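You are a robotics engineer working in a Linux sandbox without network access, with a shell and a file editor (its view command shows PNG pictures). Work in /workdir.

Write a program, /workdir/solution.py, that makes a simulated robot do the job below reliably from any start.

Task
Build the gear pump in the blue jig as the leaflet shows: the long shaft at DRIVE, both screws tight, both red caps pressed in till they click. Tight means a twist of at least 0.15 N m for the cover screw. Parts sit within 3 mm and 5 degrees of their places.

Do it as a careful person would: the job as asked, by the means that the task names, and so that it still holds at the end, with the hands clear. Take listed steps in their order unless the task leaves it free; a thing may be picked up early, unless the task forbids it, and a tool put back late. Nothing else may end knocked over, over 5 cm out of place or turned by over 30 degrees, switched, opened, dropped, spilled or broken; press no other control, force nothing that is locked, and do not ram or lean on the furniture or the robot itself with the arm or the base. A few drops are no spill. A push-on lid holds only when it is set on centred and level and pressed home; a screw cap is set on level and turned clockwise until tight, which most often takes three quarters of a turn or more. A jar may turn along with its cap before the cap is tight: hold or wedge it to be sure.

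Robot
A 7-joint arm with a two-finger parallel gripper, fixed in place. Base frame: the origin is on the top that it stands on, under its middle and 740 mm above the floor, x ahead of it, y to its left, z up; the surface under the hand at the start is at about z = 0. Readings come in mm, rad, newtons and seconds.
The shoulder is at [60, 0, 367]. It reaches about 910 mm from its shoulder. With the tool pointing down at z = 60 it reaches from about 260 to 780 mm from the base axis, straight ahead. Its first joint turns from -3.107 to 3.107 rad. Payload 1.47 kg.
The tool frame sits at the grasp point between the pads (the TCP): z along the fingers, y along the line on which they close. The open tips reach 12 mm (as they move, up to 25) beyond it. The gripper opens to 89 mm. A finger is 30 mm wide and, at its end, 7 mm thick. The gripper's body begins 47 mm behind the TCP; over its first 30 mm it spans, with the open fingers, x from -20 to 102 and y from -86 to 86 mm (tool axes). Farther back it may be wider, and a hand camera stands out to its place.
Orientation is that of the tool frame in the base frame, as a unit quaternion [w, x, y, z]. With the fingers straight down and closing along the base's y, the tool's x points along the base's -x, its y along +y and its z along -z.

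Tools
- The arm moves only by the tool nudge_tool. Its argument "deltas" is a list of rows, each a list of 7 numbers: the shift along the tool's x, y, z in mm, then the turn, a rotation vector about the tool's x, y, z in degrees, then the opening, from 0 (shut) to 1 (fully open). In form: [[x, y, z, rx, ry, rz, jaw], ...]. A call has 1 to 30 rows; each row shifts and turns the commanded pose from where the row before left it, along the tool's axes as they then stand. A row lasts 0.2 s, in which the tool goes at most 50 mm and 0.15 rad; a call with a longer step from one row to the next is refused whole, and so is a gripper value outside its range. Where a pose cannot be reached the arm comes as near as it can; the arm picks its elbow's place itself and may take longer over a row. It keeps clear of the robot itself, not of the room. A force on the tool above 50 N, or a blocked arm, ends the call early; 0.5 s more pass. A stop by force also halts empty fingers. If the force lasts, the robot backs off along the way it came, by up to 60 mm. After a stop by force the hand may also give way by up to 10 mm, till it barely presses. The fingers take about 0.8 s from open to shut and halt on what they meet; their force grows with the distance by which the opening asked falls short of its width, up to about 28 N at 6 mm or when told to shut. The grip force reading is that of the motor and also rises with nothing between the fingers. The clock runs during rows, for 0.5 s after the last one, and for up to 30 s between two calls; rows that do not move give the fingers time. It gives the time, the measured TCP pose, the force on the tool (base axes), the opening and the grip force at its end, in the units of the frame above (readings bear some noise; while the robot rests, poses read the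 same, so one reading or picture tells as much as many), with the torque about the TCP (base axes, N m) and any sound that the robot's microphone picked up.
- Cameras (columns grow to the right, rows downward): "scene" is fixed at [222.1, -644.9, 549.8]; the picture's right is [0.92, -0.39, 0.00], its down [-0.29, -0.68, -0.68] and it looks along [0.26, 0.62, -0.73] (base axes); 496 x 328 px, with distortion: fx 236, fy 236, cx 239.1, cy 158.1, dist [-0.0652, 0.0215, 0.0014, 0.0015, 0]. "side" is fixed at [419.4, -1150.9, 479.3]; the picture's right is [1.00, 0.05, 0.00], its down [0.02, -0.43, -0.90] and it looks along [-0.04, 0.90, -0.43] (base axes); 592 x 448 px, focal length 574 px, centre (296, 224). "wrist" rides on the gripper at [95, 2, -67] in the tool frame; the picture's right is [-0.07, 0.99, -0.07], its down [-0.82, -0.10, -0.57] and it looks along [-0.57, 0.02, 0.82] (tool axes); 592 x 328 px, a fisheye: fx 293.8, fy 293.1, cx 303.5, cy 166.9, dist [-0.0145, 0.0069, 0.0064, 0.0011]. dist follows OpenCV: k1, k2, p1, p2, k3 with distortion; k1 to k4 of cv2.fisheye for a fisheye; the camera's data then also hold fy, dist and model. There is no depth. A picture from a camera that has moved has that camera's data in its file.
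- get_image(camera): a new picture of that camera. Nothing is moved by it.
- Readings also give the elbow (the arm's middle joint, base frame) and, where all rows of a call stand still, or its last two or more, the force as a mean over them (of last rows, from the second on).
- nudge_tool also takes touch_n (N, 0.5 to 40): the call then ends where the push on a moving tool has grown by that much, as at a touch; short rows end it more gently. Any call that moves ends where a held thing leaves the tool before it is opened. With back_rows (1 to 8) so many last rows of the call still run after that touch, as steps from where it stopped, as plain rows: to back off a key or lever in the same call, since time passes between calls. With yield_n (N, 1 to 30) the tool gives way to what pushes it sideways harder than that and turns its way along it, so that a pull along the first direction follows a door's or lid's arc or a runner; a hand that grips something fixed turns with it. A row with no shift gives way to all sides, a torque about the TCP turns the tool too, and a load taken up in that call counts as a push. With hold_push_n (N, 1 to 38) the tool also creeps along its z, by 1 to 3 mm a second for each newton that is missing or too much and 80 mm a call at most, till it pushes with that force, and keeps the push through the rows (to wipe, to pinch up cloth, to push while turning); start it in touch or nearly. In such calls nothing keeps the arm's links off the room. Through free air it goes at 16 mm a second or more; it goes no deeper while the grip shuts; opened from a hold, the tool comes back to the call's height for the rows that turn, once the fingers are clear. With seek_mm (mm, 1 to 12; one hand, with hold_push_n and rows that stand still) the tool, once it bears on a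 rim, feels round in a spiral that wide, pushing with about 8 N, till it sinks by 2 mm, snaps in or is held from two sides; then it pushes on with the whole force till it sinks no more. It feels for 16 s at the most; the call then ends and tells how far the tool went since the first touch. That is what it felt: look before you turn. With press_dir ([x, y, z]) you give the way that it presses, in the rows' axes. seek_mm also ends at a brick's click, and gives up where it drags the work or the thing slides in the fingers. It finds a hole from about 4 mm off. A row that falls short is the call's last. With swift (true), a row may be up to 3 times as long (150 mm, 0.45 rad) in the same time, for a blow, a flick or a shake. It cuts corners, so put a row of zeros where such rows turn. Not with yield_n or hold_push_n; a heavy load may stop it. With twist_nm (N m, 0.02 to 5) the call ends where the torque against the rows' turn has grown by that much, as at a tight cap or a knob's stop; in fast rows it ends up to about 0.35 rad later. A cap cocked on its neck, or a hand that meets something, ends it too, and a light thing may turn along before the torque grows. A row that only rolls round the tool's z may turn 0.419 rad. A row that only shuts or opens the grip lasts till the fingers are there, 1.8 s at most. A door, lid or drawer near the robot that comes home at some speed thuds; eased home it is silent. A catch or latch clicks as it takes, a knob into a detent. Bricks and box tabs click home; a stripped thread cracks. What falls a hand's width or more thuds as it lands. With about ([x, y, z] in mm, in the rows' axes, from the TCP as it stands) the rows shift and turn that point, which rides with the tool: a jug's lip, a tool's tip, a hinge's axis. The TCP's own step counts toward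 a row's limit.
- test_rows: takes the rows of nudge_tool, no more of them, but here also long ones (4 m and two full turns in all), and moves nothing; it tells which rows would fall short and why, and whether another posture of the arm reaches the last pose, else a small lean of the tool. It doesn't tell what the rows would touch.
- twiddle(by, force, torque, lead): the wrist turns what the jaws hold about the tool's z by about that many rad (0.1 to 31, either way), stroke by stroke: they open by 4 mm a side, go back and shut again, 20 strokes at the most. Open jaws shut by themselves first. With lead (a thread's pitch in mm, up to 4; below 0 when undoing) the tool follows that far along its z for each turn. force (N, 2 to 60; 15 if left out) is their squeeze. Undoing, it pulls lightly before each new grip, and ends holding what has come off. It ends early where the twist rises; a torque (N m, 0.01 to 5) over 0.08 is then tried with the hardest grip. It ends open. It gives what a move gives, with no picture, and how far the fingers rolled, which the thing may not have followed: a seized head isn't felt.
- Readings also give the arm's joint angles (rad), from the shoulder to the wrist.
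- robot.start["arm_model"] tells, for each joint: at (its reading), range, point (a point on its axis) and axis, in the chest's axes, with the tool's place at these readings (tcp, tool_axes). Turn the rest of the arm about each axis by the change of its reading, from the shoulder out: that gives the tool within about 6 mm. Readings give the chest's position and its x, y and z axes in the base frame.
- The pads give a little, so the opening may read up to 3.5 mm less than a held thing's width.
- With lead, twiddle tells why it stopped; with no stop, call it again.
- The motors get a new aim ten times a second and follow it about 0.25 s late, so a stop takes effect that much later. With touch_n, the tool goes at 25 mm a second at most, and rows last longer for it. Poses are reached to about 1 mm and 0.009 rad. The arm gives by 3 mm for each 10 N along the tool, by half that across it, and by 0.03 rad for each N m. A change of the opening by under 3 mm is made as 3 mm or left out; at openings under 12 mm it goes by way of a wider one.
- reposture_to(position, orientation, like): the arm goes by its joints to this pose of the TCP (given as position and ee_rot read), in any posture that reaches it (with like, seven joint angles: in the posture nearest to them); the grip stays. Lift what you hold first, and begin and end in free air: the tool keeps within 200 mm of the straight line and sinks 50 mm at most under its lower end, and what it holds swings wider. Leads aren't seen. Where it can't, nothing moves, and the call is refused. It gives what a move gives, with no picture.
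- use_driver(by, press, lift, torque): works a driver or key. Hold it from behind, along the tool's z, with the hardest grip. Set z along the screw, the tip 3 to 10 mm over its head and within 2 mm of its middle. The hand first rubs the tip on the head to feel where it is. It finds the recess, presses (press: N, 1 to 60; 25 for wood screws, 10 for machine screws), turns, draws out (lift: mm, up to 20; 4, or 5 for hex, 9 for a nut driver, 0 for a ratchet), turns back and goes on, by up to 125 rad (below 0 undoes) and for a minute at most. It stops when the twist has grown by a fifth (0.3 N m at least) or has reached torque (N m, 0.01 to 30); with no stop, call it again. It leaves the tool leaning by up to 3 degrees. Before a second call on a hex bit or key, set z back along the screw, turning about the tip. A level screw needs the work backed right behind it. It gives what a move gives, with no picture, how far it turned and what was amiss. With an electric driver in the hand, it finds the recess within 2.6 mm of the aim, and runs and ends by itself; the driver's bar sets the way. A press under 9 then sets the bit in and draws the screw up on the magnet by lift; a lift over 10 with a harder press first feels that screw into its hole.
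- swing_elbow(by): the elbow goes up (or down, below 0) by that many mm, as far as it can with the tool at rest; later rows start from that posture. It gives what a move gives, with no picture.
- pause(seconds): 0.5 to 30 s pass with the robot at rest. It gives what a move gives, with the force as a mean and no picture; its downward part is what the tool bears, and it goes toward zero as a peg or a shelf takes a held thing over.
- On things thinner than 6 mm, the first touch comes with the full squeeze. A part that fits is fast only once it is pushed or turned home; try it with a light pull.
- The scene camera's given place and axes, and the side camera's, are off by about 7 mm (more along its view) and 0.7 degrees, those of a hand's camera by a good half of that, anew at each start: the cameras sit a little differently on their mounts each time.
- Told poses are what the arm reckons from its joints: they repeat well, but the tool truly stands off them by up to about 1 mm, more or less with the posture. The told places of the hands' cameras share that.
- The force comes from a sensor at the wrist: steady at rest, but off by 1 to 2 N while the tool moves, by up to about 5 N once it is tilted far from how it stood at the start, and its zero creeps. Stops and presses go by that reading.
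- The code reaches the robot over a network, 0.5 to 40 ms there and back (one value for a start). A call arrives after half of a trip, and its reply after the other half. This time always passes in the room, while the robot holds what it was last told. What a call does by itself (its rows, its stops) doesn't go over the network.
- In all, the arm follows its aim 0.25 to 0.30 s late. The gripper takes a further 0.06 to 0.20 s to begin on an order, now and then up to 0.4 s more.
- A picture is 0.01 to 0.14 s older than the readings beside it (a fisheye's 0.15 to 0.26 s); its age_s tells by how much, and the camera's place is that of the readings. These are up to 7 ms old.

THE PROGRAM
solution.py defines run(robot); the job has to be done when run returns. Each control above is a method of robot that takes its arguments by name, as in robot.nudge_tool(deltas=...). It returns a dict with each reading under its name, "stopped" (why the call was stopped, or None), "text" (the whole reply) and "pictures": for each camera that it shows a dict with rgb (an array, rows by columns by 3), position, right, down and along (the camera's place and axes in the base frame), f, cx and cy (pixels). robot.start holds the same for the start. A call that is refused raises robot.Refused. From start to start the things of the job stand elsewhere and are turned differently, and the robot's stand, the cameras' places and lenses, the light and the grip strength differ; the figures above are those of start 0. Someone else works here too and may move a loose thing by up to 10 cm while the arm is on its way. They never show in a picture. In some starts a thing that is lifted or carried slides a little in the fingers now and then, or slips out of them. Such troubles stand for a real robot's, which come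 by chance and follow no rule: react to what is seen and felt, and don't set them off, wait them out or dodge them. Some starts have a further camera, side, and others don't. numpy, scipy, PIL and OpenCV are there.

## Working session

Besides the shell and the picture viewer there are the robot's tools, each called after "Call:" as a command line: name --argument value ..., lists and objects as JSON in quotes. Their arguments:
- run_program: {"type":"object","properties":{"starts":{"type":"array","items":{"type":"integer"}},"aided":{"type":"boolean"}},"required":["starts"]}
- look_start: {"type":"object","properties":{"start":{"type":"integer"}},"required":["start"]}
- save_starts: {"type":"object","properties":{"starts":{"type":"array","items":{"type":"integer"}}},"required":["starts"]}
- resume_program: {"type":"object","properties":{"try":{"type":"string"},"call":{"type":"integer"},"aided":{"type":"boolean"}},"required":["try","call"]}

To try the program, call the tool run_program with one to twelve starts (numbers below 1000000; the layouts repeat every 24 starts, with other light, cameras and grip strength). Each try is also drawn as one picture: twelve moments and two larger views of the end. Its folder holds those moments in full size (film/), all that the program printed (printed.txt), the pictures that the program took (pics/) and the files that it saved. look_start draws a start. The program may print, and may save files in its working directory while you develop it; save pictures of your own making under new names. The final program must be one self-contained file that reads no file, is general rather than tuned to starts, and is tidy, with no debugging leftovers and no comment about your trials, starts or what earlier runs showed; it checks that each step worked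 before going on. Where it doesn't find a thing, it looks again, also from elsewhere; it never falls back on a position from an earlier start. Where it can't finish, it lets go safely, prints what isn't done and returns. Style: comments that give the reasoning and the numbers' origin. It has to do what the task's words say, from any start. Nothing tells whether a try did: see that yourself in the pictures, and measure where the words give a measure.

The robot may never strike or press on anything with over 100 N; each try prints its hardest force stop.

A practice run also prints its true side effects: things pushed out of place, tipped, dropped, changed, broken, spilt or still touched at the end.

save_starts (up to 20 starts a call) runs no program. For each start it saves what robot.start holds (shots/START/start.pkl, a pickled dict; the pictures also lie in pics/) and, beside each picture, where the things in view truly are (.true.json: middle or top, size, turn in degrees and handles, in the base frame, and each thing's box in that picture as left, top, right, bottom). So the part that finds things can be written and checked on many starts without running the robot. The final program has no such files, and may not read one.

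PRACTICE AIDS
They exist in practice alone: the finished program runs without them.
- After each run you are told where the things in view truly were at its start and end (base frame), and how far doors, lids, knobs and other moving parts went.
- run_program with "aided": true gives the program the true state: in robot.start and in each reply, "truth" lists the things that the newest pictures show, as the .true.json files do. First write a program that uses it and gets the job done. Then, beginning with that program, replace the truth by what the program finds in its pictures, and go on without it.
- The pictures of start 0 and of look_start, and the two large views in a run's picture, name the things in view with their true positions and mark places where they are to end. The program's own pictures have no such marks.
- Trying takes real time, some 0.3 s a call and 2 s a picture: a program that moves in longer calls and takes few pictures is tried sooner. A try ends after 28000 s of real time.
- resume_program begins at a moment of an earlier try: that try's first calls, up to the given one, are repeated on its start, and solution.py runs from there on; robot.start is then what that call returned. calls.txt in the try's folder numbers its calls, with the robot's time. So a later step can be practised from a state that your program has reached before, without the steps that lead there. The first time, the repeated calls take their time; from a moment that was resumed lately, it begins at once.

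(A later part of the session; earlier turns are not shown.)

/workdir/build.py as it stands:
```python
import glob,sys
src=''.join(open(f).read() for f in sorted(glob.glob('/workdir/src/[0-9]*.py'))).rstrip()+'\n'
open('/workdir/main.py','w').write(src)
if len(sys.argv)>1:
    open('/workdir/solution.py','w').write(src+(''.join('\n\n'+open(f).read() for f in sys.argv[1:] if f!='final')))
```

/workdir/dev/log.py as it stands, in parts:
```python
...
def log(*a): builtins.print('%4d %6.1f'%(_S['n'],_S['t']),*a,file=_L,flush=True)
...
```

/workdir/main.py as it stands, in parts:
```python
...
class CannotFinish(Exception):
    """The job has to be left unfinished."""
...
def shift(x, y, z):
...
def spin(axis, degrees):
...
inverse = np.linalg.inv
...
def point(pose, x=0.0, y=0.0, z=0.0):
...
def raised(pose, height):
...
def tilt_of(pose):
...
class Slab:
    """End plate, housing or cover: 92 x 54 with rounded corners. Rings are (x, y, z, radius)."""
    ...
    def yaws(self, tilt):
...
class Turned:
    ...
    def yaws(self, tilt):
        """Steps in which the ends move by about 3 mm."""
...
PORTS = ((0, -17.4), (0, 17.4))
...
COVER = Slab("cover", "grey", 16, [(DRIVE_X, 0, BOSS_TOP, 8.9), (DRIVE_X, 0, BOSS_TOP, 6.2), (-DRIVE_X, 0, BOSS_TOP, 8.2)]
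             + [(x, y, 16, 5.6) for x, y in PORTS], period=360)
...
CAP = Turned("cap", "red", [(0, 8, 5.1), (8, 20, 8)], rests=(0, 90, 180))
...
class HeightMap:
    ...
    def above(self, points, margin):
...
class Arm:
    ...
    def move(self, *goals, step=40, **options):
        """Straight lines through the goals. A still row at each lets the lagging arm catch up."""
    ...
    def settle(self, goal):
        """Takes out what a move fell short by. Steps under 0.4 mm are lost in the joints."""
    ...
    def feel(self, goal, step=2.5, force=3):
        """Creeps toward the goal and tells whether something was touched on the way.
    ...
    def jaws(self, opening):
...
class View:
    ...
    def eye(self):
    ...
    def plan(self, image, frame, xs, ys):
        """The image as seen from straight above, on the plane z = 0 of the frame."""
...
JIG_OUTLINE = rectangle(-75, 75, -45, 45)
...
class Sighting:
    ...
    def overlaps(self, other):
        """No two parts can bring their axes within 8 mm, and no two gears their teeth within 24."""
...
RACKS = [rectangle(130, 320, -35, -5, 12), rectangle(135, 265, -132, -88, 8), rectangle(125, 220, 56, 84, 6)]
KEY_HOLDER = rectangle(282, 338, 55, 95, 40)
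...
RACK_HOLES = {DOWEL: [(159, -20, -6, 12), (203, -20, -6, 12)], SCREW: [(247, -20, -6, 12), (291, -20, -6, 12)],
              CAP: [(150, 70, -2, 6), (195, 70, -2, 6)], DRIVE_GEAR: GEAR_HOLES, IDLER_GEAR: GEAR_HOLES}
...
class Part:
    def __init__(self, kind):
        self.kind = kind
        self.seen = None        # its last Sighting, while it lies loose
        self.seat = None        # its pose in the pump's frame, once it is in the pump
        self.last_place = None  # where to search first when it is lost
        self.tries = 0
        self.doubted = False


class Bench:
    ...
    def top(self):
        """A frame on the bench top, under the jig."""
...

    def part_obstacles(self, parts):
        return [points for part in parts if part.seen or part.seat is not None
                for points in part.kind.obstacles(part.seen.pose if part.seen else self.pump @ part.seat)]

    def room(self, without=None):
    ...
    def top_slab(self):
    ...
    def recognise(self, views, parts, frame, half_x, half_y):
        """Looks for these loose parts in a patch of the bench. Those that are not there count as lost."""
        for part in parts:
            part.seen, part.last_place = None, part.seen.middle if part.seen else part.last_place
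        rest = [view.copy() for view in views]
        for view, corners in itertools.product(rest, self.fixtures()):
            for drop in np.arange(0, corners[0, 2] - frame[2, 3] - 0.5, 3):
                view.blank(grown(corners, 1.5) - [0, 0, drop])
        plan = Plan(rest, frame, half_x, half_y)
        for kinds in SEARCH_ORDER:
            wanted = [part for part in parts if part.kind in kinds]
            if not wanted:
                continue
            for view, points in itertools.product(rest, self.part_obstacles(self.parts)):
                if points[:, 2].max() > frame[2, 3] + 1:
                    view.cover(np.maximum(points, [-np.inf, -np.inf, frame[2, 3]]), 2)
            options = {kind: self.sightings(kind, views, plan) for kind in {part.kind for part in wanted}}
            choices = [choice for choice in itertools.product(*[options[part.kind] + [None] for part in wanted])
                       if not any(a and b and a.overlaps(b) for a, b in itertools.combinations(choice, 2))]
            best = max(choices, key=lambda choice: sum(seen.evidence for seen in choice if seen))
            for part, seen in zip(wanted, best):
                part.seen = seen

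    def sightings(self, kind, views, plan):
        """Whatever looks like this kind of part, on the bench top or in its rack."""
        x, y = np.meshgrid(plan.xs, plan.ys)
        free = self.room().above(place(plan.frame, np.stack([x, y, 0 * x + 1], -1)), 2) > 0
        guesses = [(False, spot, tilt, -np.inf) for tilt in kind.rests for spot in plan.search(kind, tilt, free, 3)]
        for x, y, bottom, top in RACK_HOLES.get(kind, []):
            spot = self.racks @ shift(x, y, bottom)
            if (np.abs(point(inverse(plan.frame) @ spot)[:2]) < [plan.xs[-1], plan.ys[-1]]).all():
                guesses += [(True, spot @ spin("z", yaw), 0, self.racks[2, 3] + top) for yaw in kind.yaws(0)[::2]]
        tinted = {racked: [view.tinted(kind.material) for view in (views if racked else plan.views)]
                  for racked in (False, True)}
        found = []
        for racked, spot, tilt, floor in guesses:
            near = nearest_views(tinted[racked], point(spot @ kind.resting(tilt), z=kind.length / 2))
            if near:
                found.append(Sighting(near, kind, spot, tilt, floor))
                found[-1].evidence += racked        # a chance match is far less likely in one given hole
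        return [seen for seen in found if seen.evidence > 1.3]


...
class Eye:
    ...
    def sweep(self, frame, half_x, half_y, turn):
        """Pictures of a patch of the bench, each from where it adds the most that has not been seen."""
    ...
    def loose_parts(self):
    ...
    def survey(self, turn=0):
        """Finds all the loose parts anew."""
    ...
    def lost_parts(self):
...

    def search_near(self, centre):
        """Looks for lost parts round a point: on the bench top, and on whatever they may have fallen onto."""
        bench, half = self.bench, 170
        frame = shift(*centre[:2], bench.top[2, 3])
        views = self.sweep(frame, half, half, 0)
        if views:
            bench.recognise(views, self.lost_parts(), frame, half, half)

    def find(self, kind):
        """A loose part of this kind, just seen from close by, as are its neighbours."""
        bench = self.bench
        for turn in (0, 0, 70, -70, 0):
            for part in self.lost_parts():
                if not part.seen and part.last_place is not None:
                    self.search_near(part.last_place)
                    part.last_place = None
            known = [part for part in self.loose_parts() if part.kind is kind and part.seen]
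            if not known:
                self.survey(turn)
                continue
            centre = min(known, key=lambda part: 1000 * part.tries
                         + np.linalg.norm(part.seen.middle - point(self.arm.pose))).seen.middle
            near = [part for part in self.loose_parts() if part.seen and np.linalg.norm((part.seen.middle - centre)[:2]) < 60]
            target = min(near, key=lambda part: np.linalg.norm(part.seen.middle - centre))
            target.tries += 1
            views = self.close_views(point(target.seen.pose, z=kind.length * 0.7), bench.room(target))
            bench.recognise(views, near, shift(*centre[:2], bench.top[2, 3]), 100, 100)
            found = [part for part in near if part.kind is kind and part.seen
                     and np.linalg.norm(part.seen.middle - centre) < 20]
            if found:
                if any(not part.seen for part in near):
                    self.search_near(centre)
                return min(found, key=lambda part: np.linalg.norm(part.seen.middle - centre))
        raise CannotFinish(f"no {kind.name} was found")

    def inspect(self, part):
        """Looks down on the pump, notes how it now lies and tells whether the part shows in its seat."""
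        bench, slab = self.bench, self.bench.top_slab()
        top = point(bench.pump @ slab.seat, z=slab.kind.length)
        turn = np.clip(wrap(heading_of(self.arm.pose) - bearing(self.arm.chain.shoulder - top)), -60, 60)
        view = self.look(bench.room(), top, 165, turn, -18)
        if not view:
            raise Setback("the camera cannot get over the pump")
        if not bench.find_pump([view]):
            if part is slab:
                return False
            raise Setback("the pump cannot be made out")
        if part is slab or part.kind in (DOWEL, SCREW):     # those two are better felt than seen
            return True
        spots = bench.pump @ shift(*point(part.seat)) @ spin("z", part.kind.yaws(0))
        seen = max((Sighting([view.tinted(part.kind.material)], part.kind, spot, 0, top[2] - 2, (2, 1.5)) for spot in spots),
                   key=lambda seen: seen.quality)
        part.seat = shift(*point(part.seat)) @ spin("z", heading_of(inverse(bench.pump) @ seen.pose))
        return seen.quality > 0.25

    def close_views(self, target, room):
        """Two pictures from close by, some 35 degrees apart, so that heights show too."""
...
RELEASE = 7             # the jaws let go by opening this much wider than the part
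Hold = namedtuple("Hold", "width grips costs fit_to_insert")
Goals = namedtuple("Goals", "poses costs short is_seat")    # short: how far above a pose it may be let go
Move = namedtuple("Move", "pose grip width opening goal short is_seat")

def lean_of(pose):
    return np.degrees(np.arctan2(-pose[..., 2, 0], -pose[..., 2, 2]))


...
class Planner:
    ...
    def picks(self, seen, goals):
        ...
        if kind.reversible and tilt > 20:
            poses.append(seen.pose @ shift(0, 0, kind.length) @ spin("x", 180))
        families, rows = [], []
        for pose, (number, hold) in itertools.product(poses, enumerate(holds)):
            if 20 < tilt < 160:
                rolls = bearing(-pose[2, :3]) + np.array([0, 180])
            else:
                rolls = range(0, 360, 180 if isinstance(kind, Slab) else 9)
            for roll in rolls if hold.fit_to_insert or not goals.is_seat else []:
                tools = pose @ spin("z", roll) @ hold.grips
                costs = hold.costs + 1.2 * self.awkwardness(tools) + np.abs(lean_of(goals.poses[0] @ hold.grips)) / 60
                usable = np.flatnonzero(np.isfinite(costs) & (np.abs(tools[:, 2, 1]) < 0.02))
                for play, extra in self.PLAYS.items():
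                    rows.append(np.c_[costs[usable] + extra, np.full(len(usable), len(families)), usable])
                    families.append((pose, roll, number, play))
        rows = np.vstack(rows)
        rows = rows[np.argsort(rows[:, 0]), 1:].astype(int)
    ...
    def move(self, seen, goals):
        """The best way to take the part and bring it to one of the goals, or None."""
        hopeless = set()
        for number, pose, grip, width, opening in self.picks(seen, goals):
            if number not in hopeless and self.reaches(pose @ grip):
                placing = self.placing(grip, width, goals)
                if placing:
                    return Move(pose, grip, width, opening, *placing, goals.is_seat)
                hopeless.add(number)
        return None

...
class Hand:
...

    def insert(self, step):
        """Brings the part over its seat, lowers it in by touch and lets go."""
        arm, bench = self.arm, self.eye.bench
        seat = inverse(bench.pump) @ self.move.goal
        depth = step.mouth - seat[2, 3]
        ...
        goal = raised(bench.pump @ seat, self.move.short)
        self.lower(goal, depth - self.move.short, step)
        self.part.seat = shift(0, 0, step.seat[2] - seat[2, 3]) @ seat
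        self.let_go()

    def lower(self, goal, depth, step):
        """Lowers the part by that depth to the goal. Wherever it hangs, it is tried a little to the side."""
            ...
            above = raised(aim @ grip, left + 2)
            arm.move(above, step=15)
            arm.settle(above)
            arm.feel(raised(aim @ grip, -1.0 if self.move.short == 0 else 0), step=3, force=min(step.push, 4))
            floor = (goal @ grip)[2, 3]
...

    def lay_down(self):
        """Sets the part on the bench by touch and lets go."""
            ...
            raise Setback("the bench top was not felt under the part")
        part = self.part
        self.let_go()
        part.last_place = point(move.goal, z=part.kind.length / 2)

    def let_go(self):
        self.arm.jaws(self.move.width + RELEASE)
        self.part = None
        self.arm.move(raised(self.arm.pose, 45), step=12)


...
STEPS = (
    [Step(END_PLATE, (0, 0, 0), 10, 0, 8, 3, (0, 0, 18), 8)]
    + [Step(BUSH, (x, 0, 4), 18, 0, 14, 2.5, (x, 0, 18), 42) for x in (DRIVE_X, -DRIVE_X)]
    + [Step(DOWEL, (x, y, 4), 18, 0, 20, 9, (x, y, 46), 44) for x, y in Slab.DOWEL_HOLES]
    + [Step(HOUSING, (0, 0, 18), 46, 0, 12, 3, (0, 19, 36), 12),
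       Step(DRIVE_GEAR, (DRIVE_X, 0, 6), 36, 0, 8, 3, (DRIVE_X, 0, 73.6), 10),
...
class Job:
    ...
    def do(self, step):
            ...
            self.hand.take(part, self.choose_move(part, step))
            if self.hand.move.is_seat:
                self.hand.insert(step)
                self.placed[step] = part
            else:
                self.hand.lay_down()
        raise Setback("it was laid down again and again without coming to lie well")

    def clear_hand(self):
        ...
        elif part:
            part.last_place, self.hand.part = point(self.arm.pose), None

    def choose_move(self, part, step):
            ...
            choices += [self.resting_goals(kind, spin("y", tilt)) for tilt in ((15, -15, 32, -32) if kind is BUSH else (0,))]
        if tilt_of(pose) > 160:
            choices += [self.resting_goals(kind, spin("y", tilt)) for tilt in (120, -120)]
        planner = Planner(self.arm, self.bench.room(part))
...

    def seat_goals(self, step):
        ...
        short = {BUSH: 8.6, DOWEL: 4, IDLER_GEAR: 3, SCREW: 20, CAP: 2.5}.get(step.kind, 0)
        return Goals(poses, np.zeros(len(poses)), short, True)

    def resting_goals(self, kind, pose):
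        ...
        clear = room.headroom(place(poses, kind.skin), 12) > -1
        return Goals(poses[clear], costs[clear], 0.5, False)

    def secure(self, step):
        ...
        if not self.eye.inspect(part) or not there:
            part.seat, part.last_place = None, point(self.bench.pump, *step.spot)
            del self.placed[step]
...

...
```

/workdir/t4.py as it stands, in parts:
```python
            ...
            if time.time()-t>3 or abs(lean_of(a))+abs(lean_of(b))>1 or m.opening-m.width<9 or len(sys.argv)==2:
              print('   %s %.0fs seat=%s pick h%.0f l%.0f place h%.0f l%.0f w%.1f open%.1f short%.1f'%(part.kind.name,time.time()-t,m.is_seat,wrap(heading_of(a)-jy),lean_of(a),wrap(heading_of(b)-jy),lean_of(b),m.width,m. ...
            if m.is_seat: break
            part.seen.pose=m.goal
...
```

```bash
cd /workdir && python3 - <<'E'
def sub(p,a,b,end=None):
    s=open(p).read(); assert s.count(a)==1,(p,a,s.count(a))
    if end: i=s.index(a); j=s.index(end,i); s=s[:i]+b+s[j:]
    else: s=s.replace(a,b)
    open(p,'w').write(s)
open('ed.py','w').write('''import glob
def sub(p,a,b,end=None):
    p=glob.glob('/workdir/src/%02d*'%p)[0] if isinstance(p,int) else p
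    s=open(p).read(); assert s.count(a)==1,(p,a,s.count(a))
    if end: i=s.index(a); j=s.index(end,i+len(a)) if end!='EOF' else len(s); s=s[:i]+b+s[j:]
    else: s=s.replace(a,b)
    open(p,'w').write(s)
''')
from ed import sub
sub(7,'    def search_near(self, centre):','''    def search_near(self, centre):
        """Looks for lost parts round a point: on the bench top, and on whatever they may have fallen onto."""
        bench, half = self.bench, 170
        frame = shift(*centre[:2], bench.top[2, 3])
        views = self.sweep(frame, half, half, 0)
        for patch in [(frame, half, half)] + bench.ledges() if views else []:
            bench.recognise(views, self.lost_parts(), *patch)
        for part in self.lost_parts():
            if part.where is not None and np.linalg.norm((part.where - centre)[:2]) < 60:
                part.where = None

    def find(self, kind):
        """A loose part of this kind, just seen from close by, as are its neighbours."""
        bench, turns = self.bench, [0, 70, -70]
        for _ in range(8):
            known = [part for part in self.loose_parts() if part.kind is kind and part.where is not None]
            if not known:
                if not turns:
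                    break
                self.survey(turns.pop(0))
                continue
            # Of two alike, one that stands is the easier to take, unless it has already given trouble.
            target = min(known, key=lambda part: part.tries // 3 + 0.5 * bool(part.seen and part.seen.tilt > 20)
                         + np.linalg.norm(part.where - point(self.arm.pose)) / 3000)
            target.tries += 1
            centre = target.where
            near = [part for part in self.loose_parts()
                    if part.where is not None and np.linalg.norm((part.where - centre)[:2]) < 60]
            views = self.close_views(centre + [0, 0, 5], bench.room(target))
            level = target.seen.spot[2, 3] if target.seen and target.seen.floor == -np.inf else bench.top[2, 3]
            bench.recognise(views, near, shift(*centre[:2], level), 100, 100)
            found = [part for part in near if part.kind is kind and part.seen and np.linalg.norm(part.where - centre) < 25]
            if any(not part.seen for part in near):
                self.search_near(centre)
            if found:
                return min(found, key=lambda part: np.linalg.norm(part.where - centre))
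        raise CannotFinish(f"no {kind.name} was found")

''','    def inspect(self')
sub(6,'        self.last_place = None  # where to search first when it is lost\n','        self.where = None       # where its middle was last seen, put down or lost\n')
sub(6,'            part.seen, part.last_place = None, part.seen.middle if part.seen else part.last_place\n','            part.seen = None\n')
sub(6,'                part.seen = seen\n','                part.seen, part.where = seen, seen.middle if seen else part.where\n')
sub(6,'    def part_obstacles(self, parts):','''    def ledges(self):
        """Level tops onto which a part may fall, each as a frame and its half sizes."""
        tops = [(self.jig, JIG_OUTLINE)] + [(self.racks, corners) for corners in RACKS + [KEY_HOLDER]]
        slab = self.top_slab()
        if slab:
            tops.append((self.pump @ slab.seat, Slab.OUTLINE + [0, 0, slab.kind.length]))
        return [(frame @ shift(*corners.mean(0)), *(np.ptp(corners, axis=0)[:2] / 2 + 30)) for frame, corners in tops]

    def holes(self, kind):
        """Where such a part may stand in a hole, each as its spot and the height of the hole's mouth."""
        holes = [(self.racks, hole) for hole in RACK_HOLES.get(kind, [])]
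        if kind is CAP and self.top_slab() and self.top_slab().kind is COVER:
            taken = [part.seat[1, 3] for part in self.parts if part.kind is CAP and part.seat is not None]
            holes += [(self.pump, (x, y, 45.3, 52)) for x, y in PORTS if not np.isclose(y, taken).any()]
        return [(frame @ shift(x, y, bottom), frame[2, 3] + top) for frame, (x, y, bottom, top) in holes]

    def part_obstacles(self, parts):''')
sub(6,'        for x, y, bottom, top in RACK_HOLES.get(kind, []):','''        for spot, mouth in self.holes(kind):
            if (np.abs(point(inverse(plan.frame) @ spot)[:2]) < [plan.xs[-1], plan.ys[-1]]).all():
                guesses += [(True, spot @ spin("z", yaw), 0, mouth) for yaw in kind.yaws(0)[::2]]
''','        tinted = {racked')
sub(6,'        return [seen for seen in found if seen.evidence > 1.3]','''        return [seen for seen in found if seen.evidence > 1.3
                and not any(part.seen and part.seen.overlaps(seen) for part in self.parts)]''')
sub(8,'Goals = namedtuple(','''# Short is how far above its goal a part may be let go; step is the one whose seat the goal is, if any.
Goals = namedtuple("Goals", "poses costs short step")
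Move = namedtuple("Move", "pose grip width opening goal short step")
''','\n\ndef lean_of')
sub(8,'not goals.is_seat else','not goals.step else'); sub(8,'*placing, goals.is_seat)','*placing, goals.step)')
sub(9,'''            if self.hand.move.is_seat:
                self.hand.insert(step)
                self.placed[step] = part
            else:
                self.hand.lay_down()
''','''            if not self.hand.move.step:
                self.hand.lay_down()
            elif self.hand.move.step is step:
                part.seat = self.hand.insert()
                self.placed[step] = part
            else:
                self.hand.insert()
''')
sub(9,'''    def insert(self, step):
        """Brings the part over its seat, lowers it in by touch and lets go."""
        arm, bench = self.arm, self.eye.bench
''','''    def insert(self):
        """Brings the part over its seat, lowers it in by touch and lets go. Returns its pose in the pump."""
        arm, bench, step = self.arm, self.eye.bench, self.move.step
''')
sub(9,'''        self.part.seat = shift(0, 0, step.seat[2] - seat[2, 3]) @ seat
        self.let_go()
''','''        self.let_go()
        return raised(seat, -step.proud)
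''')
sub(9,'''        part = self.part
        self.let_go()
        part.last_place = point(move.goal, z=part.kind.length / 2)
''','''        self.let_go()
''')
sub(9,'''        self.arm.jaws(self.move.width + RELEASE)
''','''        self.part.where = point(self.arm.pose @ inverse(self.move.grip), z=self.part.kind.length / 2)
        self.arm.jaws(self.move.width + RELEASE)
''')
sub(9,'part.last_place, self.hand.part = point(self.arm.pose), None','part.where, self.hand.part = np.r_[self.arm.pose[:2, 3], self.bench.jig[2, 3]], None')
sub(9,'part.seat, part.last_place = None,','part.seat, part.where = None,')
sub(9,'''        if tilt_of(pose) > 160:
''','''        if tilt_of(pose) > 20 and step is STEPS[-2]:
            # Level fingers may not get past the drive shaft. Stood in the other port, the cap can be taken from above.
            choices.append(self.seat_goals(STEPS[-1]))
        if tilt_of(pose) > 160:
''')
sub(9,'short, True)','short, step)'); sub(9,'0.5, False)','0.5, None)')
sub(9,'''            arm.move(above, step=15)
            arm.settle(above)
            arm.feel(raised(aim''','''            arm.move(raised(above, max(0, arm.height - above[2, 3])), step=15)
            if arm.height > above[2, 3] + 3 and not arm.feel(above, step=5):
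                arm.settle(above)
            arm.feel(raised(aim''')
sub('dev/log.py','m.is_seat','m.step and m.step.seat'); 
sub('t4.py','time.time()-t,m.is_seat','time.time()-t,m.step and m.step.seat'); sub('t4.py',"if not m.is_seat else","if not m.step else"); sub('t4.py','if m.is_seat: break','if m.step is step: break')
E
python3 build.py dev/log.py && nproc && (for k in 1 2 3 4 5 6 7 8; do python3 t4.py $k $k | awk 'NR==1{n=$0} NR>1&&$0==n{exit} {print}' > /tmp/o$k 2>&1 & done; wait; cat /tmp/o[1-8] | cut -c1-130)
```

```text
2
018_start4
   bush 3s seat=(-12.5, 0, 4) pick h-170 l0 place h179 l0 w18.0 open28.0 short8.5 [-0. -0. 18.] 
   bush 13s seat=(12.5, 0, 4) pick h95 l-0 place h178 l0 w18.0 open23.0 short8.5 [-4.  0. 18.] 
   dowel 3s seat=(-33, -16, 4) pick h180 l-0 place h180 l0 w10.0 open20.0 short-0.0 [-0.    0.    2.82] 
   housing 1s seat=(0, 0, 18) pick h172 l0 place h180 l0 w54.0 open61.0 short-0.0 [-0.    0.   16.14] 
   drive gear 4s seat=(-12.5, 0, 6) pick h-113 l17 place h-58 l-84 w12.0 open19.0 short-0.0 [14.9 -0.  18.9] 
idler gear lost
   screw no grip was found that clears what stands near 2.8969342708587646 [379.5  -78.86  -9.85]
   screw no grip was found that clears what stands near 3.8139781951904297 [248.84  39.52  -8.85]
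   cap 3s seat=(0, 17.4, 44) pick h168 l-62 place h-90 l28 w16.0 open26.0 short1.5 [-10.82   0.    17.68] 
   cap 3s seat=(0, -17.4, 44) pick h113 l6 place h-90 l-84 w16.0 open26.0 short1.6 [-2.03  0.   20.35] 
019_start1
   dowel 4s seat=(-33, -16, 4) pick h177 l-0 place h-178 l0 w10.0 open20.0 short-0.0 [-0.    0.    2.82] 
dowel lost
   idler gear 4s seat=None pick h48 l15 place h-117 l-70 w30.0 open40.0 short-0.0 [13.55 -0.    9.61] [   0. -120.  -10.]
   screw no grip was found that clears what stands near 3.1320652961730957 [355.46 -85.87  -8.35]
   screw no grip was found that clears what stands near 4.311534881591797 [228.68 111.51  -8.34]
   cap 5s seat=None pick h157 l8 place h-8 l8 w16.0 open23.0 short-0.0 [-5.94  0.   20.81] [  -9.91 -118.65   -2.  ]
   cap 5s seat=(0, -17.4, 44) pick h172 l6 place h-90 l-84 w16.0 open26.0 short1.6 [-2.03  0.   20.35] 
   cap 1s seat=(0, 17.4, 44) pick h126 l0 place h-124 l0 w16.0 open23.0 short-0.0 [-0.    0.   14.98] 
   cap 3s seat=None pick h48 l8 place h-27 l8 w16.0 open23.0 short-0.0 [ 0.06  0.   19.81] [  -8.92 -115.48   -2.  ]
   cap 2s seat=(0, -17.4, 44) pick h153 l6 place h-90 l-84 w16.0 open26.0 short1.6 [-2.03  0.   20.35] 
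019_start18
   bush 30s seat=None pick h-118 l7 place h-163 l7 w18.0 open28.0 short-0.0 [-0.85 -0.   14.05] [ -0. 130. -10.]
   dowel 3s seat=(-33, -16, 4) pick h180 l0 place h-171 l0 w10.0 open20.0 short-0.0 [-0.   -0.    2.82] 
   dowel 3s seat=(33, 16, 4) pick h180 l-0 place h-171 l0 w10.0 open20.0 short-0.0 [-0.   -0.    2.82] 
   drive gear 3s seat=(-12.5, 0, 6) pick h176 l0 place h-154 l0 w12.0 open22.0 short-0.0 [-0.    0.   -9.11] 
   idler gear 8s seat=None pick h96 l28 place h171 l-63 w30.0 open40.0 short-0.0 [20.53 -0.    7.28] [  0. 130. -10.]
   idler gear 4s seat=(12.5, 0, 6) pick h-144 l0 place h-27 l0 w12.0 open22.0 short-0.0 [10.    0.   16.89] 
   cover 1s seat=(0, 0, 36) pick h-180 l7 place h0 l7 w54.0 open64.0 short-0.0 [-1.24  0.   12.05] 
   screw no grip was found that clears what stands near 4.682826995849609 [ 90.14 -20.96 -10.76]
   screw no grip was found that clears what stands near 3.743452548980713 [322.26  21.65  -6.18]
   cap 3s seat=None pick h-75 l-13 place h0 l-13 w16.0 open26.0 short-0.0 [-11.85   0.    18.63] [ -10.   -130.06   -2.  ]
   cap 5s seat=(0, -17.4, 44) pick h-180 l6 place h-90 l-84 w16.0 open26.0 short1.6 [-2.03  0.   20.35] 
019_start2
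   bush no grip was found that clears what stands near 35.015949010849 [-258.95   28.22   -9.97]
   dowel 3s seat=(-33, -16, 4) pick h173 l0 place h163 l0 w10.0 open20.0 short-0.0 [-0.    0.    2.82] 
   dowel 3s seat=(33, 16, 4) pick h171 l-0 place h171 l0 w10.0 open20.0 short-0.0 [-0.    0.    2.82] 
   drive gear 19s seat=None pick h-21 l14 place h-36 l14 w30.0 open40.0 short-0.0 [-45.21   0.    26.84] [ -27.21 -109.96    5.22]
   drive gear 3s seat=(-12.5, 0, 6) pick h144 l7 place h-48 l-84 w12.0 open22.0 short-0.0 [12.96 -0.   16.16] 
   idler gear 4s seat=(12.5, 0, 6) pick h172 l-0 place h-27 l0 w12.0 open22.0 short-0.0 [10.   -0.   16.89] 
   cap 4s seat=None pick h164 l-20 place h-46 l-20 w16.0 open26.0 short-0.0 [-11.64   0.    18.93] [  -6.9  -122.76   -2.  ]
   cap 6s seat=(0, -17.4, 44) pick h134 l6 place h-90 l-84 w16.0 open26.0 short1.6 [-2.03  0.   20.35] 
   cap 3s seat=None pick h102 l1 place h-18 l1 w16.0 open26.0 short-0.0 [-6.    0.   19.08] [  -9.53 -126.96   -2.  ]
   cap 1s seat=(0, -17.4, 44) pick h162 l6 place h-90 l-84 w16.0 open26.0 short1.6 [-2.03  0.   20.35] 
019_start27
   end plate 1s seat=(0, 0, 0) pick h13 l-7 place h0 l-7 w54.0 open64.0 short-0.0 [ 1.48  0.   10.06] 
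   bush 3s seat=(-12.5, 0, 4) pick h34 l0 place h26 l0 w18.0 open28.0 short8.5 [-0. -0. 18.] 
   dowel 3s seat=(-33, -16, 4) pick h41 l-0 place h26 l0 w10.0 open20.0 short-0.0 [-0.    0.    4.82] 
dowel lost
   housing 1s seat=(0, 0, 18) pick h-19 l0 place h-0 l0 w54.0 open61.0 short-0.0 [-0.    0.    8.14] 
   cover 1s seat=(0, 0, 36) pick h-11 l-28 place h0 l-28 w54.0 open64.0 short-0.0 [-4.74  0.   14.01] 
   screw no grip was found that clears what stands near 4.841225624084473 [275.46 132.61  -9.67]
   screw no grip was found that clears what stands near 5.1981987953186035 [140.97 142.99  -9.58]
   cap 5s seat=None pick h92 l-1 place h17 l-1 w16.0 open26.0 short-0.0 [ 6.   -0.   19.08] [ 19.55 122.96  -2.  ]
   cap 8s seat=None pick h-163 l1 place h-103 l1 w16.0 open26.0 short-0.0 [-6.    0.   19.08] [ 342.21 -110.25   -2.  ]
   cap 10s seat=None pick h-103 l1 place h-178 l1 w16.0 open26.0 short-0.0 [-6.    0.   19.08] [ 19.99 120.39  -2.  ]
   cap 2s seat=None pick h56 l21 place h131 l21 w20.0 open30.0 short-0.0 [ 6. 10. 21.] [ 17.6 126.5  -2. ]
   cap 6s seat=None pick h-139 l1 place h-124 l1 w16.0 open26.0 short-0.0 [-6.    0.   19.08] [ 345.66 -111.76   -2.  ]
   cap 9s seat=None pick h-124 l1 place h-154 l1 w16.0 open26.0 short-0.0 [-6.    0.   19.08] [ 19.02 124.31  -2.  ]
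019_start6
   bush 3s seat=(12.5, 0, 4) pick h170 l-0 place h-178 l0 w18.0 open28.0 short8.5 [-0.  0. 18.] 
   dowel 3s seat=(-33, -16, 4) pick h-179 l0 place h-180 l0 w10.0 open20.0 short-0.0 [-0.    0.    2.82] 
   drive gear 3s seat=(-12.5, 0, 6) pick h167 l0 place h-156 l0 w12.0 open22.0 short-0.0 [-0.    0.   -9.11] 
   idler gear 8s seat=None pick h84 l26 place h-178 l-63 w30.0 open40.0 short-0.0 [20.53 -0.    6.28] [  -0. -130.  -10.]
   idler gear 4s seat=(12.5, 0, 6) pick h155 l0 place h-27 l0 w12.0 open22.0 short-0.0 [10.   -0.   16.89] 
   cover 3s seat=(0, 0, 36) pick h-149 l21 place h0 l21 w54.0 open64.0 short-0.0 [ 5.09  0.   13.09] 
   screw no grip was found that clears what stands near 2.991614818572998 [317.85 -88.42  -8.39]
   cap 4s seat=(0, -17.4, 44) pick h111 l6 place h-90 l-84 w16.0 open26.0 short1.6 [-2.03  0.   20.35] 
   cap 1s seat=(0, 17.4, 44) pick h126 l0 place h-124 l0 w16.0 open23.0 short-0.0 [-0.    0.   14.98] 
   cap 3s seat=(0, -17.4, 44) pick h107 l6 place h-90 l-84 w16.0 open26.0 short1.6 [-2.03  0.   20.35] 
019_start9
   dowel 3s seat=(-33, -16, 4) pick h-176 l0 place h180 l0 w10.0 open20.0 short-0.0 [-0.    0.    2.82] 
   drive gear 3s seat=(-12.5, 0, 6) pick h169 l-0 place h-156 l0 w12.0 open22.0 short-0.0 [-0.    0.   -9.11] 
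   idler gear 3s seat=None pick h164 l-26 place h-158 l28 w30.0 open40.0 short-0.0 [-9.77  0.    0.36] [  0. 130. -10.]
   idler gear 3s seat=(12.5, 0, 6) pick h-149 l0 place h-27 l0 w12.0 open22.0 short-0.0 [10.   -0.   16.89] 
   screw no grip was found that clears what stands near 3.031994342803955 [335.09 -54.12 -10.29]
   screw 4s seat=None pick h-160 l-2 place h-25 l-2 w7.8 open12.5 short-0.0 [-26.92   0.    18.15] [ -21.61 -119.73   -6.11]
   screw 3s seat=(-33, 16, 12) pick h155 l9 place h150 l-77 w13.0 open23.0 short12.2 [ 7.9   0.   19.02] 
   cap 4s seat=None pick h152 l0 place h-118 l0 w20.0 open30.0 short-0.0 [ 4. 10. 18.] [  -8.83 -125.3    -2.  ]
   cap 4s seat=(0, -17.4, 44) pick h152 l6 place h-90 l-84 w16.0 open26.0 short1.6 [-2.03  0.   20.35] 
020_start16
   end plate 1s seat=(0, 0, 0) pick h-169 l14 place h180 l14 w54.0 open64.0 short-0.0 [-2.51  0.   12.08] 
   bush 5s seat=(12.5, 0, 4) pick h180 l0 place h172 l0 w18.0 open25.0 short8.5 [ 6.  0. 18.] 
   dowel 3s seat=(-33, -16, 4) pick h175 l-0 place h169 l0 w10.0 open20.0 short-0.0 [-0.   -0.    2.82] 
   dowel 3s seat=(33, 16, 4) pick h176 l0 place h179 l0 w10.0 open20.0 short-0.0 [-0.   -0.    2.82] 
   drive gear 12s seat=None pick h-92 l-3 place h28 l-3 w30.0 open40.0 short-0.0 [-45.21   0.    25.84] [-28.41 114.95  16.45]
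   drive gear 3s seat=(-12.5, 0, 6) pick h-152 l24 place h-58 l-84 w12.0 open22.0 short-0.0 [14.9 -0.  19.9] 
   idler gear 4s seat=(12.5, 0, 6) pick h167 l-0 place h-27 l0 w12.0 open22.0 short-0.0 [10.   -0.   16.89] 
   cover 1s seat=(0, 0, 36) pick h111 l7 place h0 l7 w54.0 open64.0 short-0.0 [-1.24  0.   12.05] 
   screw no grip was found that clears what stands near 3.4526925086975098 [360.47 -66.64  -7.8 ]
   screw no grip was found that clears what stands near 4.293634653091431 [214.39  26.79  -6.56]
   cap 5s seat=(0, -17.4, 44) pick h178 l6 place h-90 l-84 w16.0 open26.0 short1.6 [-2.03  0.   20.35] 
   cap 1s seat=(0, 17.4, 44) pick h126 l0 place h-124 l0 w16.0 open23.0 short-0.0 [-0.    0.   14.98] 
   cap 2s seat=(0, -17.4, 44) pick h101 l6 place h-90 l-84 w16.0 open26.0 short1.7 [-2.03 -0.   19.35] 
```

Call:
run_program --starts '[0]'

```text
start 0: the program ran to its end; ended at 163 s after 113 calls; force stops 0; side effects: op plate is still touched; picture: runs/021_start0/film.png
truly, at the start (base frame, mm): pump end plate middle [342.0, -153.0, 9.0], turned 149.0 degrees; pump housing middle [196.0, -393.0, 9.0], turned -89.0 degrees; drive gear middle [283.0, -495.0, 34.0], turned 156.0 degrees; idler gear middle [419.0, -570.0, 27.0], turned -46.0 degrees; pump cover middle [159.0, -193.0, 9.0], turned -30.0 degrees; bearing bush middle [317.0, -226.0, 7.0], turned 28.0 degrees; pump dowel middle [435.0, -456.0, 25.0], turned -46.0 degrees; bearing bush middle [330.0, -565.0, 7.0], turned -9.0 degrees; pump dowel middle [466.0, -488.0, 25.0], turned -46.0 degrees; cover screw middle [445.0, -400.0, 5.0], turned -140.0 degrees; cover screw middle [480.0, -621.0, 5.0], turned 113.0 degrees; port cap middle [425.0, -273.0, 8.0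], turned 129.0 degrees; port cap middle [525.0, -420.0, 18.0], turned -46.0 degrees; leaflet middle [598.0, -152.0, 132.0], turned -40.0 degrees; yellow hex key middle [608.0, -500.0, 62.0], turned -46.0 degrees
truly, at the end (base frame, mm): pump end plate middle [340.0, -328.0, 44.0], turned 134.0 degrees; pump housing middle [196.0, -393.0, 9.0], turned -89.0 degrees; drive gear middle [283.0, -495.0, 34.0], turned 156.0 degrees; idler gear middle [419.0, -570.0, 27.0], turned -46.0 degrees; pump cover middle [159.0, -193.0, 9.0], turned -30.0 degrees; bearing bush middle [317.0, -226.0, 7.0], turned 28.0 degrees; pump dowel middle [435.0, -456.0, 25.0], turned -46.0 degrees; bearing bush middle [330.0, -565.0, 7.0], turned -9.0 degrees; pump dowel middle [466.0, -488.0, 25.0], turned -46.0 degrees; cover screw middle [445.0, -400.0, 5.0], turned -140.0 degrees; cover screw middle [480.0, -621.0, 5.0], turned 113.0 degrees; port cap middle [425.0, -273.0, 8.0], turned 129.0 degrees; port cap middle [525.0, -420.0, 18.0], turned -46.0 degrees; leaflet middle [598.0, -152.0, 132.0], turned -40.0 degrees; yellow hex key middle [608.0, -500.0, 62.0], turned -46.0 degrees
[93] end plate: it does not seem to be where it was
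[113] .width,truth=o.get('truth'),mount=job.eye.mount,q=job.arm.posture,
    ~~~~~~~~~~~^^^^^^^^^^^^^^^^^^^^^^^^^^^^^^^^^^^^^^^^^^^^^^^^^^^^^^^^^^^^^^^^^^^^^^^^^^^^^^^^^^^^^^^^^^^^^^^^^^^^^^^^^^^^^^^^^^^^
        bench=B and dict(jig=B.jig,racks=B.racks,pump=B.pump,leaflet=B.leaflet,parts=[(p.kind.name,p.seen and (p.seen.pose,p.seen.spot,p.seen.tilt,p.seen.floor),p.seat) for p in B.parts]),
        ^^^^^^^^^^^^^^^^^^^^^^^^^^^^^^^^^^^^^^^^^^^^^^^^^^^^^^^^^^^^^^^^^^^^^^^^^^^^^^^^^^^^^^^^^^^^^^^^^^^^^^^^^^^^^^^^^^^^^^^^^^^^^^^^^^^^^^^^^^^^^^^^^^^^^^^^^^^^^^^^^^^^^^^^^^^^^^^^^^^^
        held=job.hand.part and (job.hand.part.kind.name,tuple(job.hand.move))),open('pics.pkl','ab')); log('  ',w,'PIC')
        ^^^^^^^^^^^^^^^^^^^^^^^^^^^^^^^^^^^^^^^^^^^^^^^^^^^^^^^^^^^^^^^^^^^^^^^^^^^^^^^^^^^^^^^^^^^^^
_pickle.PicklingError: Can't pickle <class '<run_path>.Step'>: import of module '<run_path>' failed
```

```bash
cd /workdir && cut -c1-200 runs/021_start0/log.txt | grep -v "picture \[" | awk 'NR<200' | cut -c1-170; cat t3.py
```

```text
   1    3.9    set_up/find_jig/look/visit/travel [ 312.  -290.2  309.4] F [-0.2  0.7  0.1] Tz -0.05 w 88.8 
   2    4.8    set_up/find_jig/look/visit/travel/move [ 313.2 -290.   309.7] F [ 0.   0.4 -0.1] Tz -0.02 w 16.4 
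   4    5.5    set_up/find_jig/look/visit/picture PIC
   5    7.4    set_up/look/visit/travel/move [ 365.9 -194.5  323.5] F [ 0.3 -0.4  0. ] Tz 0.00 w 0.0 
   7    8.1    set_up/look/visit/picture PIC
   8   12.1    set_up/look/visit/travel [ 315.3 -351.4  126.9] F [0.2 0.  0.1] Tz 0.01 w 0.0 
   9   13.0    set_up/look/visit/travel/move [ 315.3 -351.1  125.7] F [-0.1  0.4  0.5] Tz 0.00 w 0.0 
  11   13.8    set_up/look/visit/picture PIC
  12   15.7    set_up/look/visit/travel [ 223.6 -306.5  142.7] F [ 0.2  0.1 -0.3] Tz -0.03 w 0.0 
  13   16.6    set_up/look/visit/travel/move [ 225.  -307.4  143.9] F [0.2 0.2 0.4] Tz -0.03 w 0.0 
  15   17.4    set_up/look/visit/picture PIC
  16   19.5    set_up/look/visit/travel [ 289.1 -306.8  121.6] F [0.2 0.1 0.1] Tz -0.01 w 0.0 
  17   20.4    set_up/look/visit/travel/move [ 287.5 -306.1  122.9] F [0.1 0.3 0.4] Tz -0.02 w 0.0 
  19   21.2    set_up/look/visit/picture PIC
  20   23.7    set_up/look/visit/travel [ 339.  -343.6  126.5] F [-0.3  0.3 -0.3] Tz 0.00 w 0.0 
  21   24.6    set_up/look/visit/travel/move [ 340.  -344.   125.3] F [ 0.1  0.3 -0.1] Tz 0.00 w 0.0 
  23   25.4    set_up/look/visit/picture PIC
  24   28.2    set_up/look/visit/travel [ 390.7 -312.3  124.8] F [0.3 0.2 0. ] Tz 0.01 w 0.0 
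  25   29.1    set_up/look/visit/travel/move [ 389.7 -312.   124.5] F [ 0.   0.3 -0.2] Tz 0.01 w 0.0 
  27   29.8    set_up/look/visit/picture PIC
  28   37.6    survey/sweep/visit/travel [ 17.6  32.9 171. ] F [0.  0.1 0.1] Tz -0.01 w 0.0 
  29   38.5    survey/sweep/visit/travel/move [ 17.4  32.7 172.1] F [ 0.2  0.  -0.1] Tz -0.02 w 0.0 
  31   39.2    survey/sweep/visit/picture PIC
  32   41.0    survey/sweep/visit/travel [228.8 -83.3 171.2] F [-0.1 -0.7 -0.2] Tz 0.02 w 0.0 
  33   41.9    survey/sweep/visit/travel/move [228.7 -83.3 171.2] F [-0.1  0.2  0.3] Tz -0.02 w 0.0 
  35   42.6    survey/sweep/visit/picture PIC
  36   44.9    survey/sweep/visit/travel [315.5  55.6 171.8] F [-0.9  0.4  0.3] Tz -0.06 w 0.0 
  37   45.8    survey/sweep/visit/travel/move [313.9  56.5 171.4] F [ 0.1 -0.3  0.4] Tz 0.00 w 0.0 
  39   46.5    survey/sweep/visit/picture PIC
  40   51.2    survey/sweep/visit/travel [  22.1 -109.7  171.8] F [ 0.4  0.3 -0.1] Tz 0.01 w 0.0 
  41   52.1    survey/sweep/visit/travel/move [  22.1 -109.8  171.6] F [0.1 0.2 0.1] Tz 0.01 w 0.0 
  43   52.9    survey/sweep/visit/picture PIC
  44   52.9    survey/sweep/visit/travel reposture_to REFUSED it found no way there; nothing moved
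  45   59.9    survey/sweep/visit/travel [-168.7   50.   171.7] F [ 0.1 -0.2  0.2] Tz 0.00 w 0.0 
  46   60.9    survey/sweep/visit/travel/move [-169.2   50.8  171.6] F [-0.1 -0.2  0.2] Tz 0.00 w 0.0 
  48   61.6    survey/sweep/visit/picture PIC
  49   66.2    survey/sweep/visit/travel [-261.1 -107.5  171.3] F [-0.2 -0.1 -0.1] Tz -0.01 w 0.0 
  50   67.1    survey/sweep/visit/travel/move [-260.  -107.   171.3] F [ 0.3 -0.4  0. ] Tz -0.01 w 0.0 
  52   67.8    survey/sweep/visit/picture PIC
  53   73.7    survey/sweep/visit/travel [-213.3 -104.6  171.4] F [ 0.1  0.  -0.1] Tz -0.01 w 0.0 
  54   74.6    survey/sweep/visit/travel/move [-211.9 -105.7  171.5] F [ 0.2  0.1 -0.1] Tz -0.01 w 0.0 
  56   75.3    survey/sweep/visit/picture PIC
  57   78.6    survey/sweep/visit/travel [ 300.8 -203.   170.9] F [-0.8  0.2  0.3] Tz 0.02 w 0.0 
  58   79.5    survey/sweep/visit/travel/move [ 300.8 -201.1  171.5] F [-0.3  0.4  0. ] Tz -0.01 w 0.0 
  60   80.2    survey/sweep/visit/picture PIC
  61   83.0    survey/sweep/visit/travel/move [368.6  92.6 171.4] F [-0.2 -0.2  0.5] Tz 0.00 w 0.0 
  63   83.8    survey/sweep/visit/picture PIC
  64   85.9    survey/sweep/visit/travel [157.2  91.2 171.8] F [0.  0.5 0. ] Tz -0.05 w 0.0 
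  65   86.8    survey/sweep/visit/travel/move [158.9  91.1 170.9] F [0.1 0.1 0.3] Tz -0.03 w 0.0 
  67   87.5    survey/sweep/visit/picture PIC
  68   90.8    survey/sweep/visit/travel [-215.6  168.   171.2] F [-0.1 -0.3  0.3] Tz 0.00 w 0.0 
  69   91.7    survey/sweep/visit/travel/move [-215.8  167.9  171.2] F [ 0.  -0.6  0.5] Tz 0.02 w 0.0 
  71   92.4    survey/sweep/visit/picture PIC
  72   95.2    survey/sweep/visit/travel [-195.1   18.7  171.5] F [-0.3  0.1  0. ] Tz 0.01 w 0.0 
  73   96.1    survey/sweep/visit/travel/move [-194.9   18.4  171.6] F [0.2 0.2 0.1] Tz 0.00 w 0.0 
  75   96.8    survey/sweep/visit/picture PIC
  76   98.5    survey/sweep/visit/travel [  55.8 -170.5  172.3] F [0.1 0.4 0.4] Tz 0.01 w 0.0 
  77   99.5    survey/sweep/visit/travel/move [  54.7 -168.9  170.4] F [0.1 0.2 0. ] Tz -0.01 w 0.0 
  79  100.2    survey/sweep/visit/picture PIC
  79  100.2 RECOGNISE 13 views 18s end plate [-125.   121.    -2.1] T0 ev13.0; housing [ -51.3 -148.8   -1. ] T0 ev14.3; cover [-223.   -38.    -6.5] T0 ev13.4; drive gea
  80  122.4    find/close_views/visit/travel [-183.6  130.4   98. ] F [-0.1  0.5  0.1] Tz -0.02 w 0.0 
  81  123.4    find/close_views/visit/travel/move [-183.7  131.6   82.7] F [ 0.1 -0.2  0.1] Tz -0.02 w 0.0 
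  83  124.1    find/close_views/visit/picture PIC
  84  128.6    find/close_views/visit/travel [-168.1   83.3   84.4] F [-0.1  0.1 -0.5] Tz -0.02 w 0.0 
  85  129.5    find/close_views/visit/travel/move [-169.3   84.    84.1] F [-0.2 -0.1  0. ] Tz -0.02 w 0.0 
  87  130.2    find/close_views/visit/picture PIC
  87  130.2 RECOGNISE 2 views 0s end plate [-125.9  121.7   -3.8] T0 ev14.0
  87  130.2 MOVE end plate 0s seat=(0, 0, 0) pick h-165 l0 place h-180 l0 w54.0 open64.0 short-0.0 top in tool [-0.   0.   8.1] [0. 0. 0.]
  88  133.4    take/travel [-126.2  121.3   38. ] F [-0.1 -0.1  0.4] Tz -0.01 w 0.0 
  89  134.3    take/travel/move [-125.1  122.    38.8] F [-0.1  0.3  0.7] Tz -0.01 w 64.0 
  90  135.3    take/settle/move [-126.6  121.5   37.7] F [0.1 0.2 0.3] Tz 0.00 w 64.0 
  91  136.2    take/settle/move [-125.4  121.8   38.9] F [ 0.3  0.2 -0.1] Tz -0.01 w 64.0 
  93  136.9    take/check_still_there/picture PIC
  93  136.9 PRINT end plate: it does not seem to be where it was
  94  138.4    find/close_views/visit/travel/move [-126.1  122.4  128.7] F [ 0.3  0.1 -0.2] Tz -0.01 w 64.0 
  95  141.5    find/close_views/visit/travel [-184.6  131.1  128.3] F [0.1 0.1 0.2] Tz -0.02 w 64.0 
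  96  142.6    find/close_views/visit/travel/move [-184.6  131.    81.6] F [ 0.   0.2 -0.1] Tz -0.03 w 0.0 
  98  143.3    find/close_views/visit/picture PIC
  99  147.8    find/close_views/visit/travel [-169.6   84.4   82.5] F [-0.1  0.   0.6] Tz -0.02 w 0.0 
 100  148.7    find/close_views/visit/travel/move [-169.3   84.5   82.4] F [-0.1  0.   0.7] Tz -0.02 w 0.0 
 102  149.4    find/close_views/visit/picture PIC
 102  149.4 RECOGNISE 2 views 0s end plate [-125.7  121.7   -3.5] T0 ev14.2
 102  149.4 MOVE end plate 0s seat=(0, 0, 0) pick h-165 l0 place h-180 l0 w54.0 open64.0 short-0.0 top in tool [-0.   0.   8.1] [0. 0. 0.]
 103  152.6    take/travel [-125.8  121.7   39. ] F [0.3 0.3 0.1] Tz -0.01 w 0.0 
 104  153.5    take/travel/move [-125.9  121.6   38.9] F [ 0.1 -0.4  0.2] Tz -0.01 w 64.0 
 106  154.2    take/check_still_there/picture PIC
 107  156.4    take/feel/move [-125.3  122.1   13.1] F [0.2 0.3 0.3] Tz -0.01 w 64.0 
 108  158.1    take/jaws [-125.8  122.    13. ] F [0.2 1.3 0. ] Tz 0.01 w 54.0 
 109  159.6    take/move [-126.   121.7   39.1] F [ 0.2 -0.3 -1.9] Tz -0.01 w 54.0 
 110  160.5    insert/travel/move [-126.2  121.5   54.1] F [ 0.2  0.2 -2.5] Tz -0.01 w 54.0 
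 111  162.7    insert/travel/move [ 1.1 -0.1 47.6] F [-0.2  0.  -1.9] Tz 0.00 w 54.0 
 113  163.4 PRINT .width,truth=o.get('truth'),mount=job.eye.mount,q=job.arm.posture,
    ~~~~~~~~~~~^^^^^^^^^^^^^^^^^^^^^^^^^^^^^^^^^^^^^^^^^^^^^^^^^^^^^^^^^^^^^^^^^^^^^^^^^^^^^^^^^^^^^^^^^^^^^^^^^^^^^^^^^^^^^^^^^^^^
        bench=B and dict(jig=B.jig,racks=B.racks,pump=B.pump,leaflet=B.leaflet,parts=[(p.kind.name,p.seen and (p.seen.pose,p.seen.spot,p.seen.tilt,p.seen.floor),p.seat) f
        ^^^^^^^^^^^^^^^^^^^^^^^^^^^^^^^^^^^^^^^^^^^^^^^^^^^^^^^^^^^^^^^^^^^^^^^^^^^^^^^^^^^^^^^^^^^^^^^^^^^^^^^^^^^^^^^^^^^^^^^^^^^^^^^^^^^^^^^^^^^^^^^^^^^^^^^^^^^^^^^^^^
        held=job.hand.part and (job.hand.part.kind.name,tuple(job.hand.move))),open('pics.pkl','ab')); log('  ',w,'PIC')
        ^^^^^^^^^^^^^^^^^^^^^^^^^^^^^^^^^^^^^^^^^^^^^^^^^^^^^^^^^^^^^^^^^^^^^^^^^^^^^^^^^^^^^^^^^^^^^
_pickle.PicklingError: Can't pickle <class '<run_path>.Step'>: import of module '<run_path>' failed

from ds import *
import time,sys
LOG={}
old=Bench.sightings
def new(self,kind,*a):
    LOG[kind]=old(self,kind,*a); return LOG[kind]
Bench.sightings=new
def rep(p,S):
    s=p.seen
    if not s: return p.kind.name[:5]+' LOST'
    T=[t for t in S['truth'] if NAMES.get(t['name']) is p.kind]; err=lambda s:min(np.linalg.norm(s.middle-t['centre']) for t in T)
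    t=min(T,key=lambda t:np.linalg.norm(s.middle-t['centre'])); bad=lambda s:err(s)>4.5 or min(abs(s.tilt-t['tilt']),abs(180-s.tilt-t['tilt']))>12
    rival=max([o.evidence for o in LOG[p.kind] if err(o)>4.5 or (bad(o) and o.overlaps(s))]+[0])
    return '%s %.1f/%.1f%s'%(p.kind.name[:3],s.evidence,rival,' BAD(e%.0f T%d)'%(err(s),s.tilt) if bad(s) else '')
ims=[]
for f in [SETS[int(k)] for k in sys.argv[1:]]:
    S=load(f); table=raised(S['jig'],-10); t0=time.time()
    B=Bench(S['jig'],find_leaflet([d['v'] for d in S['data'][:6]],table)[0])
    V=[B.prepare(d['v']) for d in S['data'] if d['tag']=='survey']
    B.recognise(V,B.parts,table@shift(70,0,0),420,300)
    print(S['name'],round(time.time()-t0),' '.join(rep(p,S) for p in B.parts[3:]))
    out=[]
    D=[d for d in S['data'] if d['tag'] in NAMES]
    for d,d2 in zip(D[::2],D[1::2]):
        if 1:
            k=NAMES[d['tag']]; p=min([p for p in B.parts if p.kind is k],key=lambda p:np.linalg.norm(p.seen.middle-d['target']) if p.seen else 20)
            near=[q for q in B.parts if q is p or (q.seen and np.linalg.norm((q.seen.middle-d['target'])[:2])<50)]
            B.recognise([B.prepare(d['v']),B.prepare(d2['v'])],near,shift(*d['target'][:2],table[2,3]),100,100)
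            p=min([p for p in near if p.kind is k],key=lambda p:np.linalg.norm(p.seen.middle-d['target']) if p.seen else 20)
            if not isinstance(k,Slab): out.append(rep(p,S))
            if p.seen and k in(DRIVE_GEAR,IDLER_GEAR,SCREW,DOWEL): ims+=[draw(q['v'],k,p.seen.pose,extra='T%.1f'%p.seen.tilt) for q in (d,d2)]
    print('   close',' '.join(sorted(out)))
sheet(ims,10)
```

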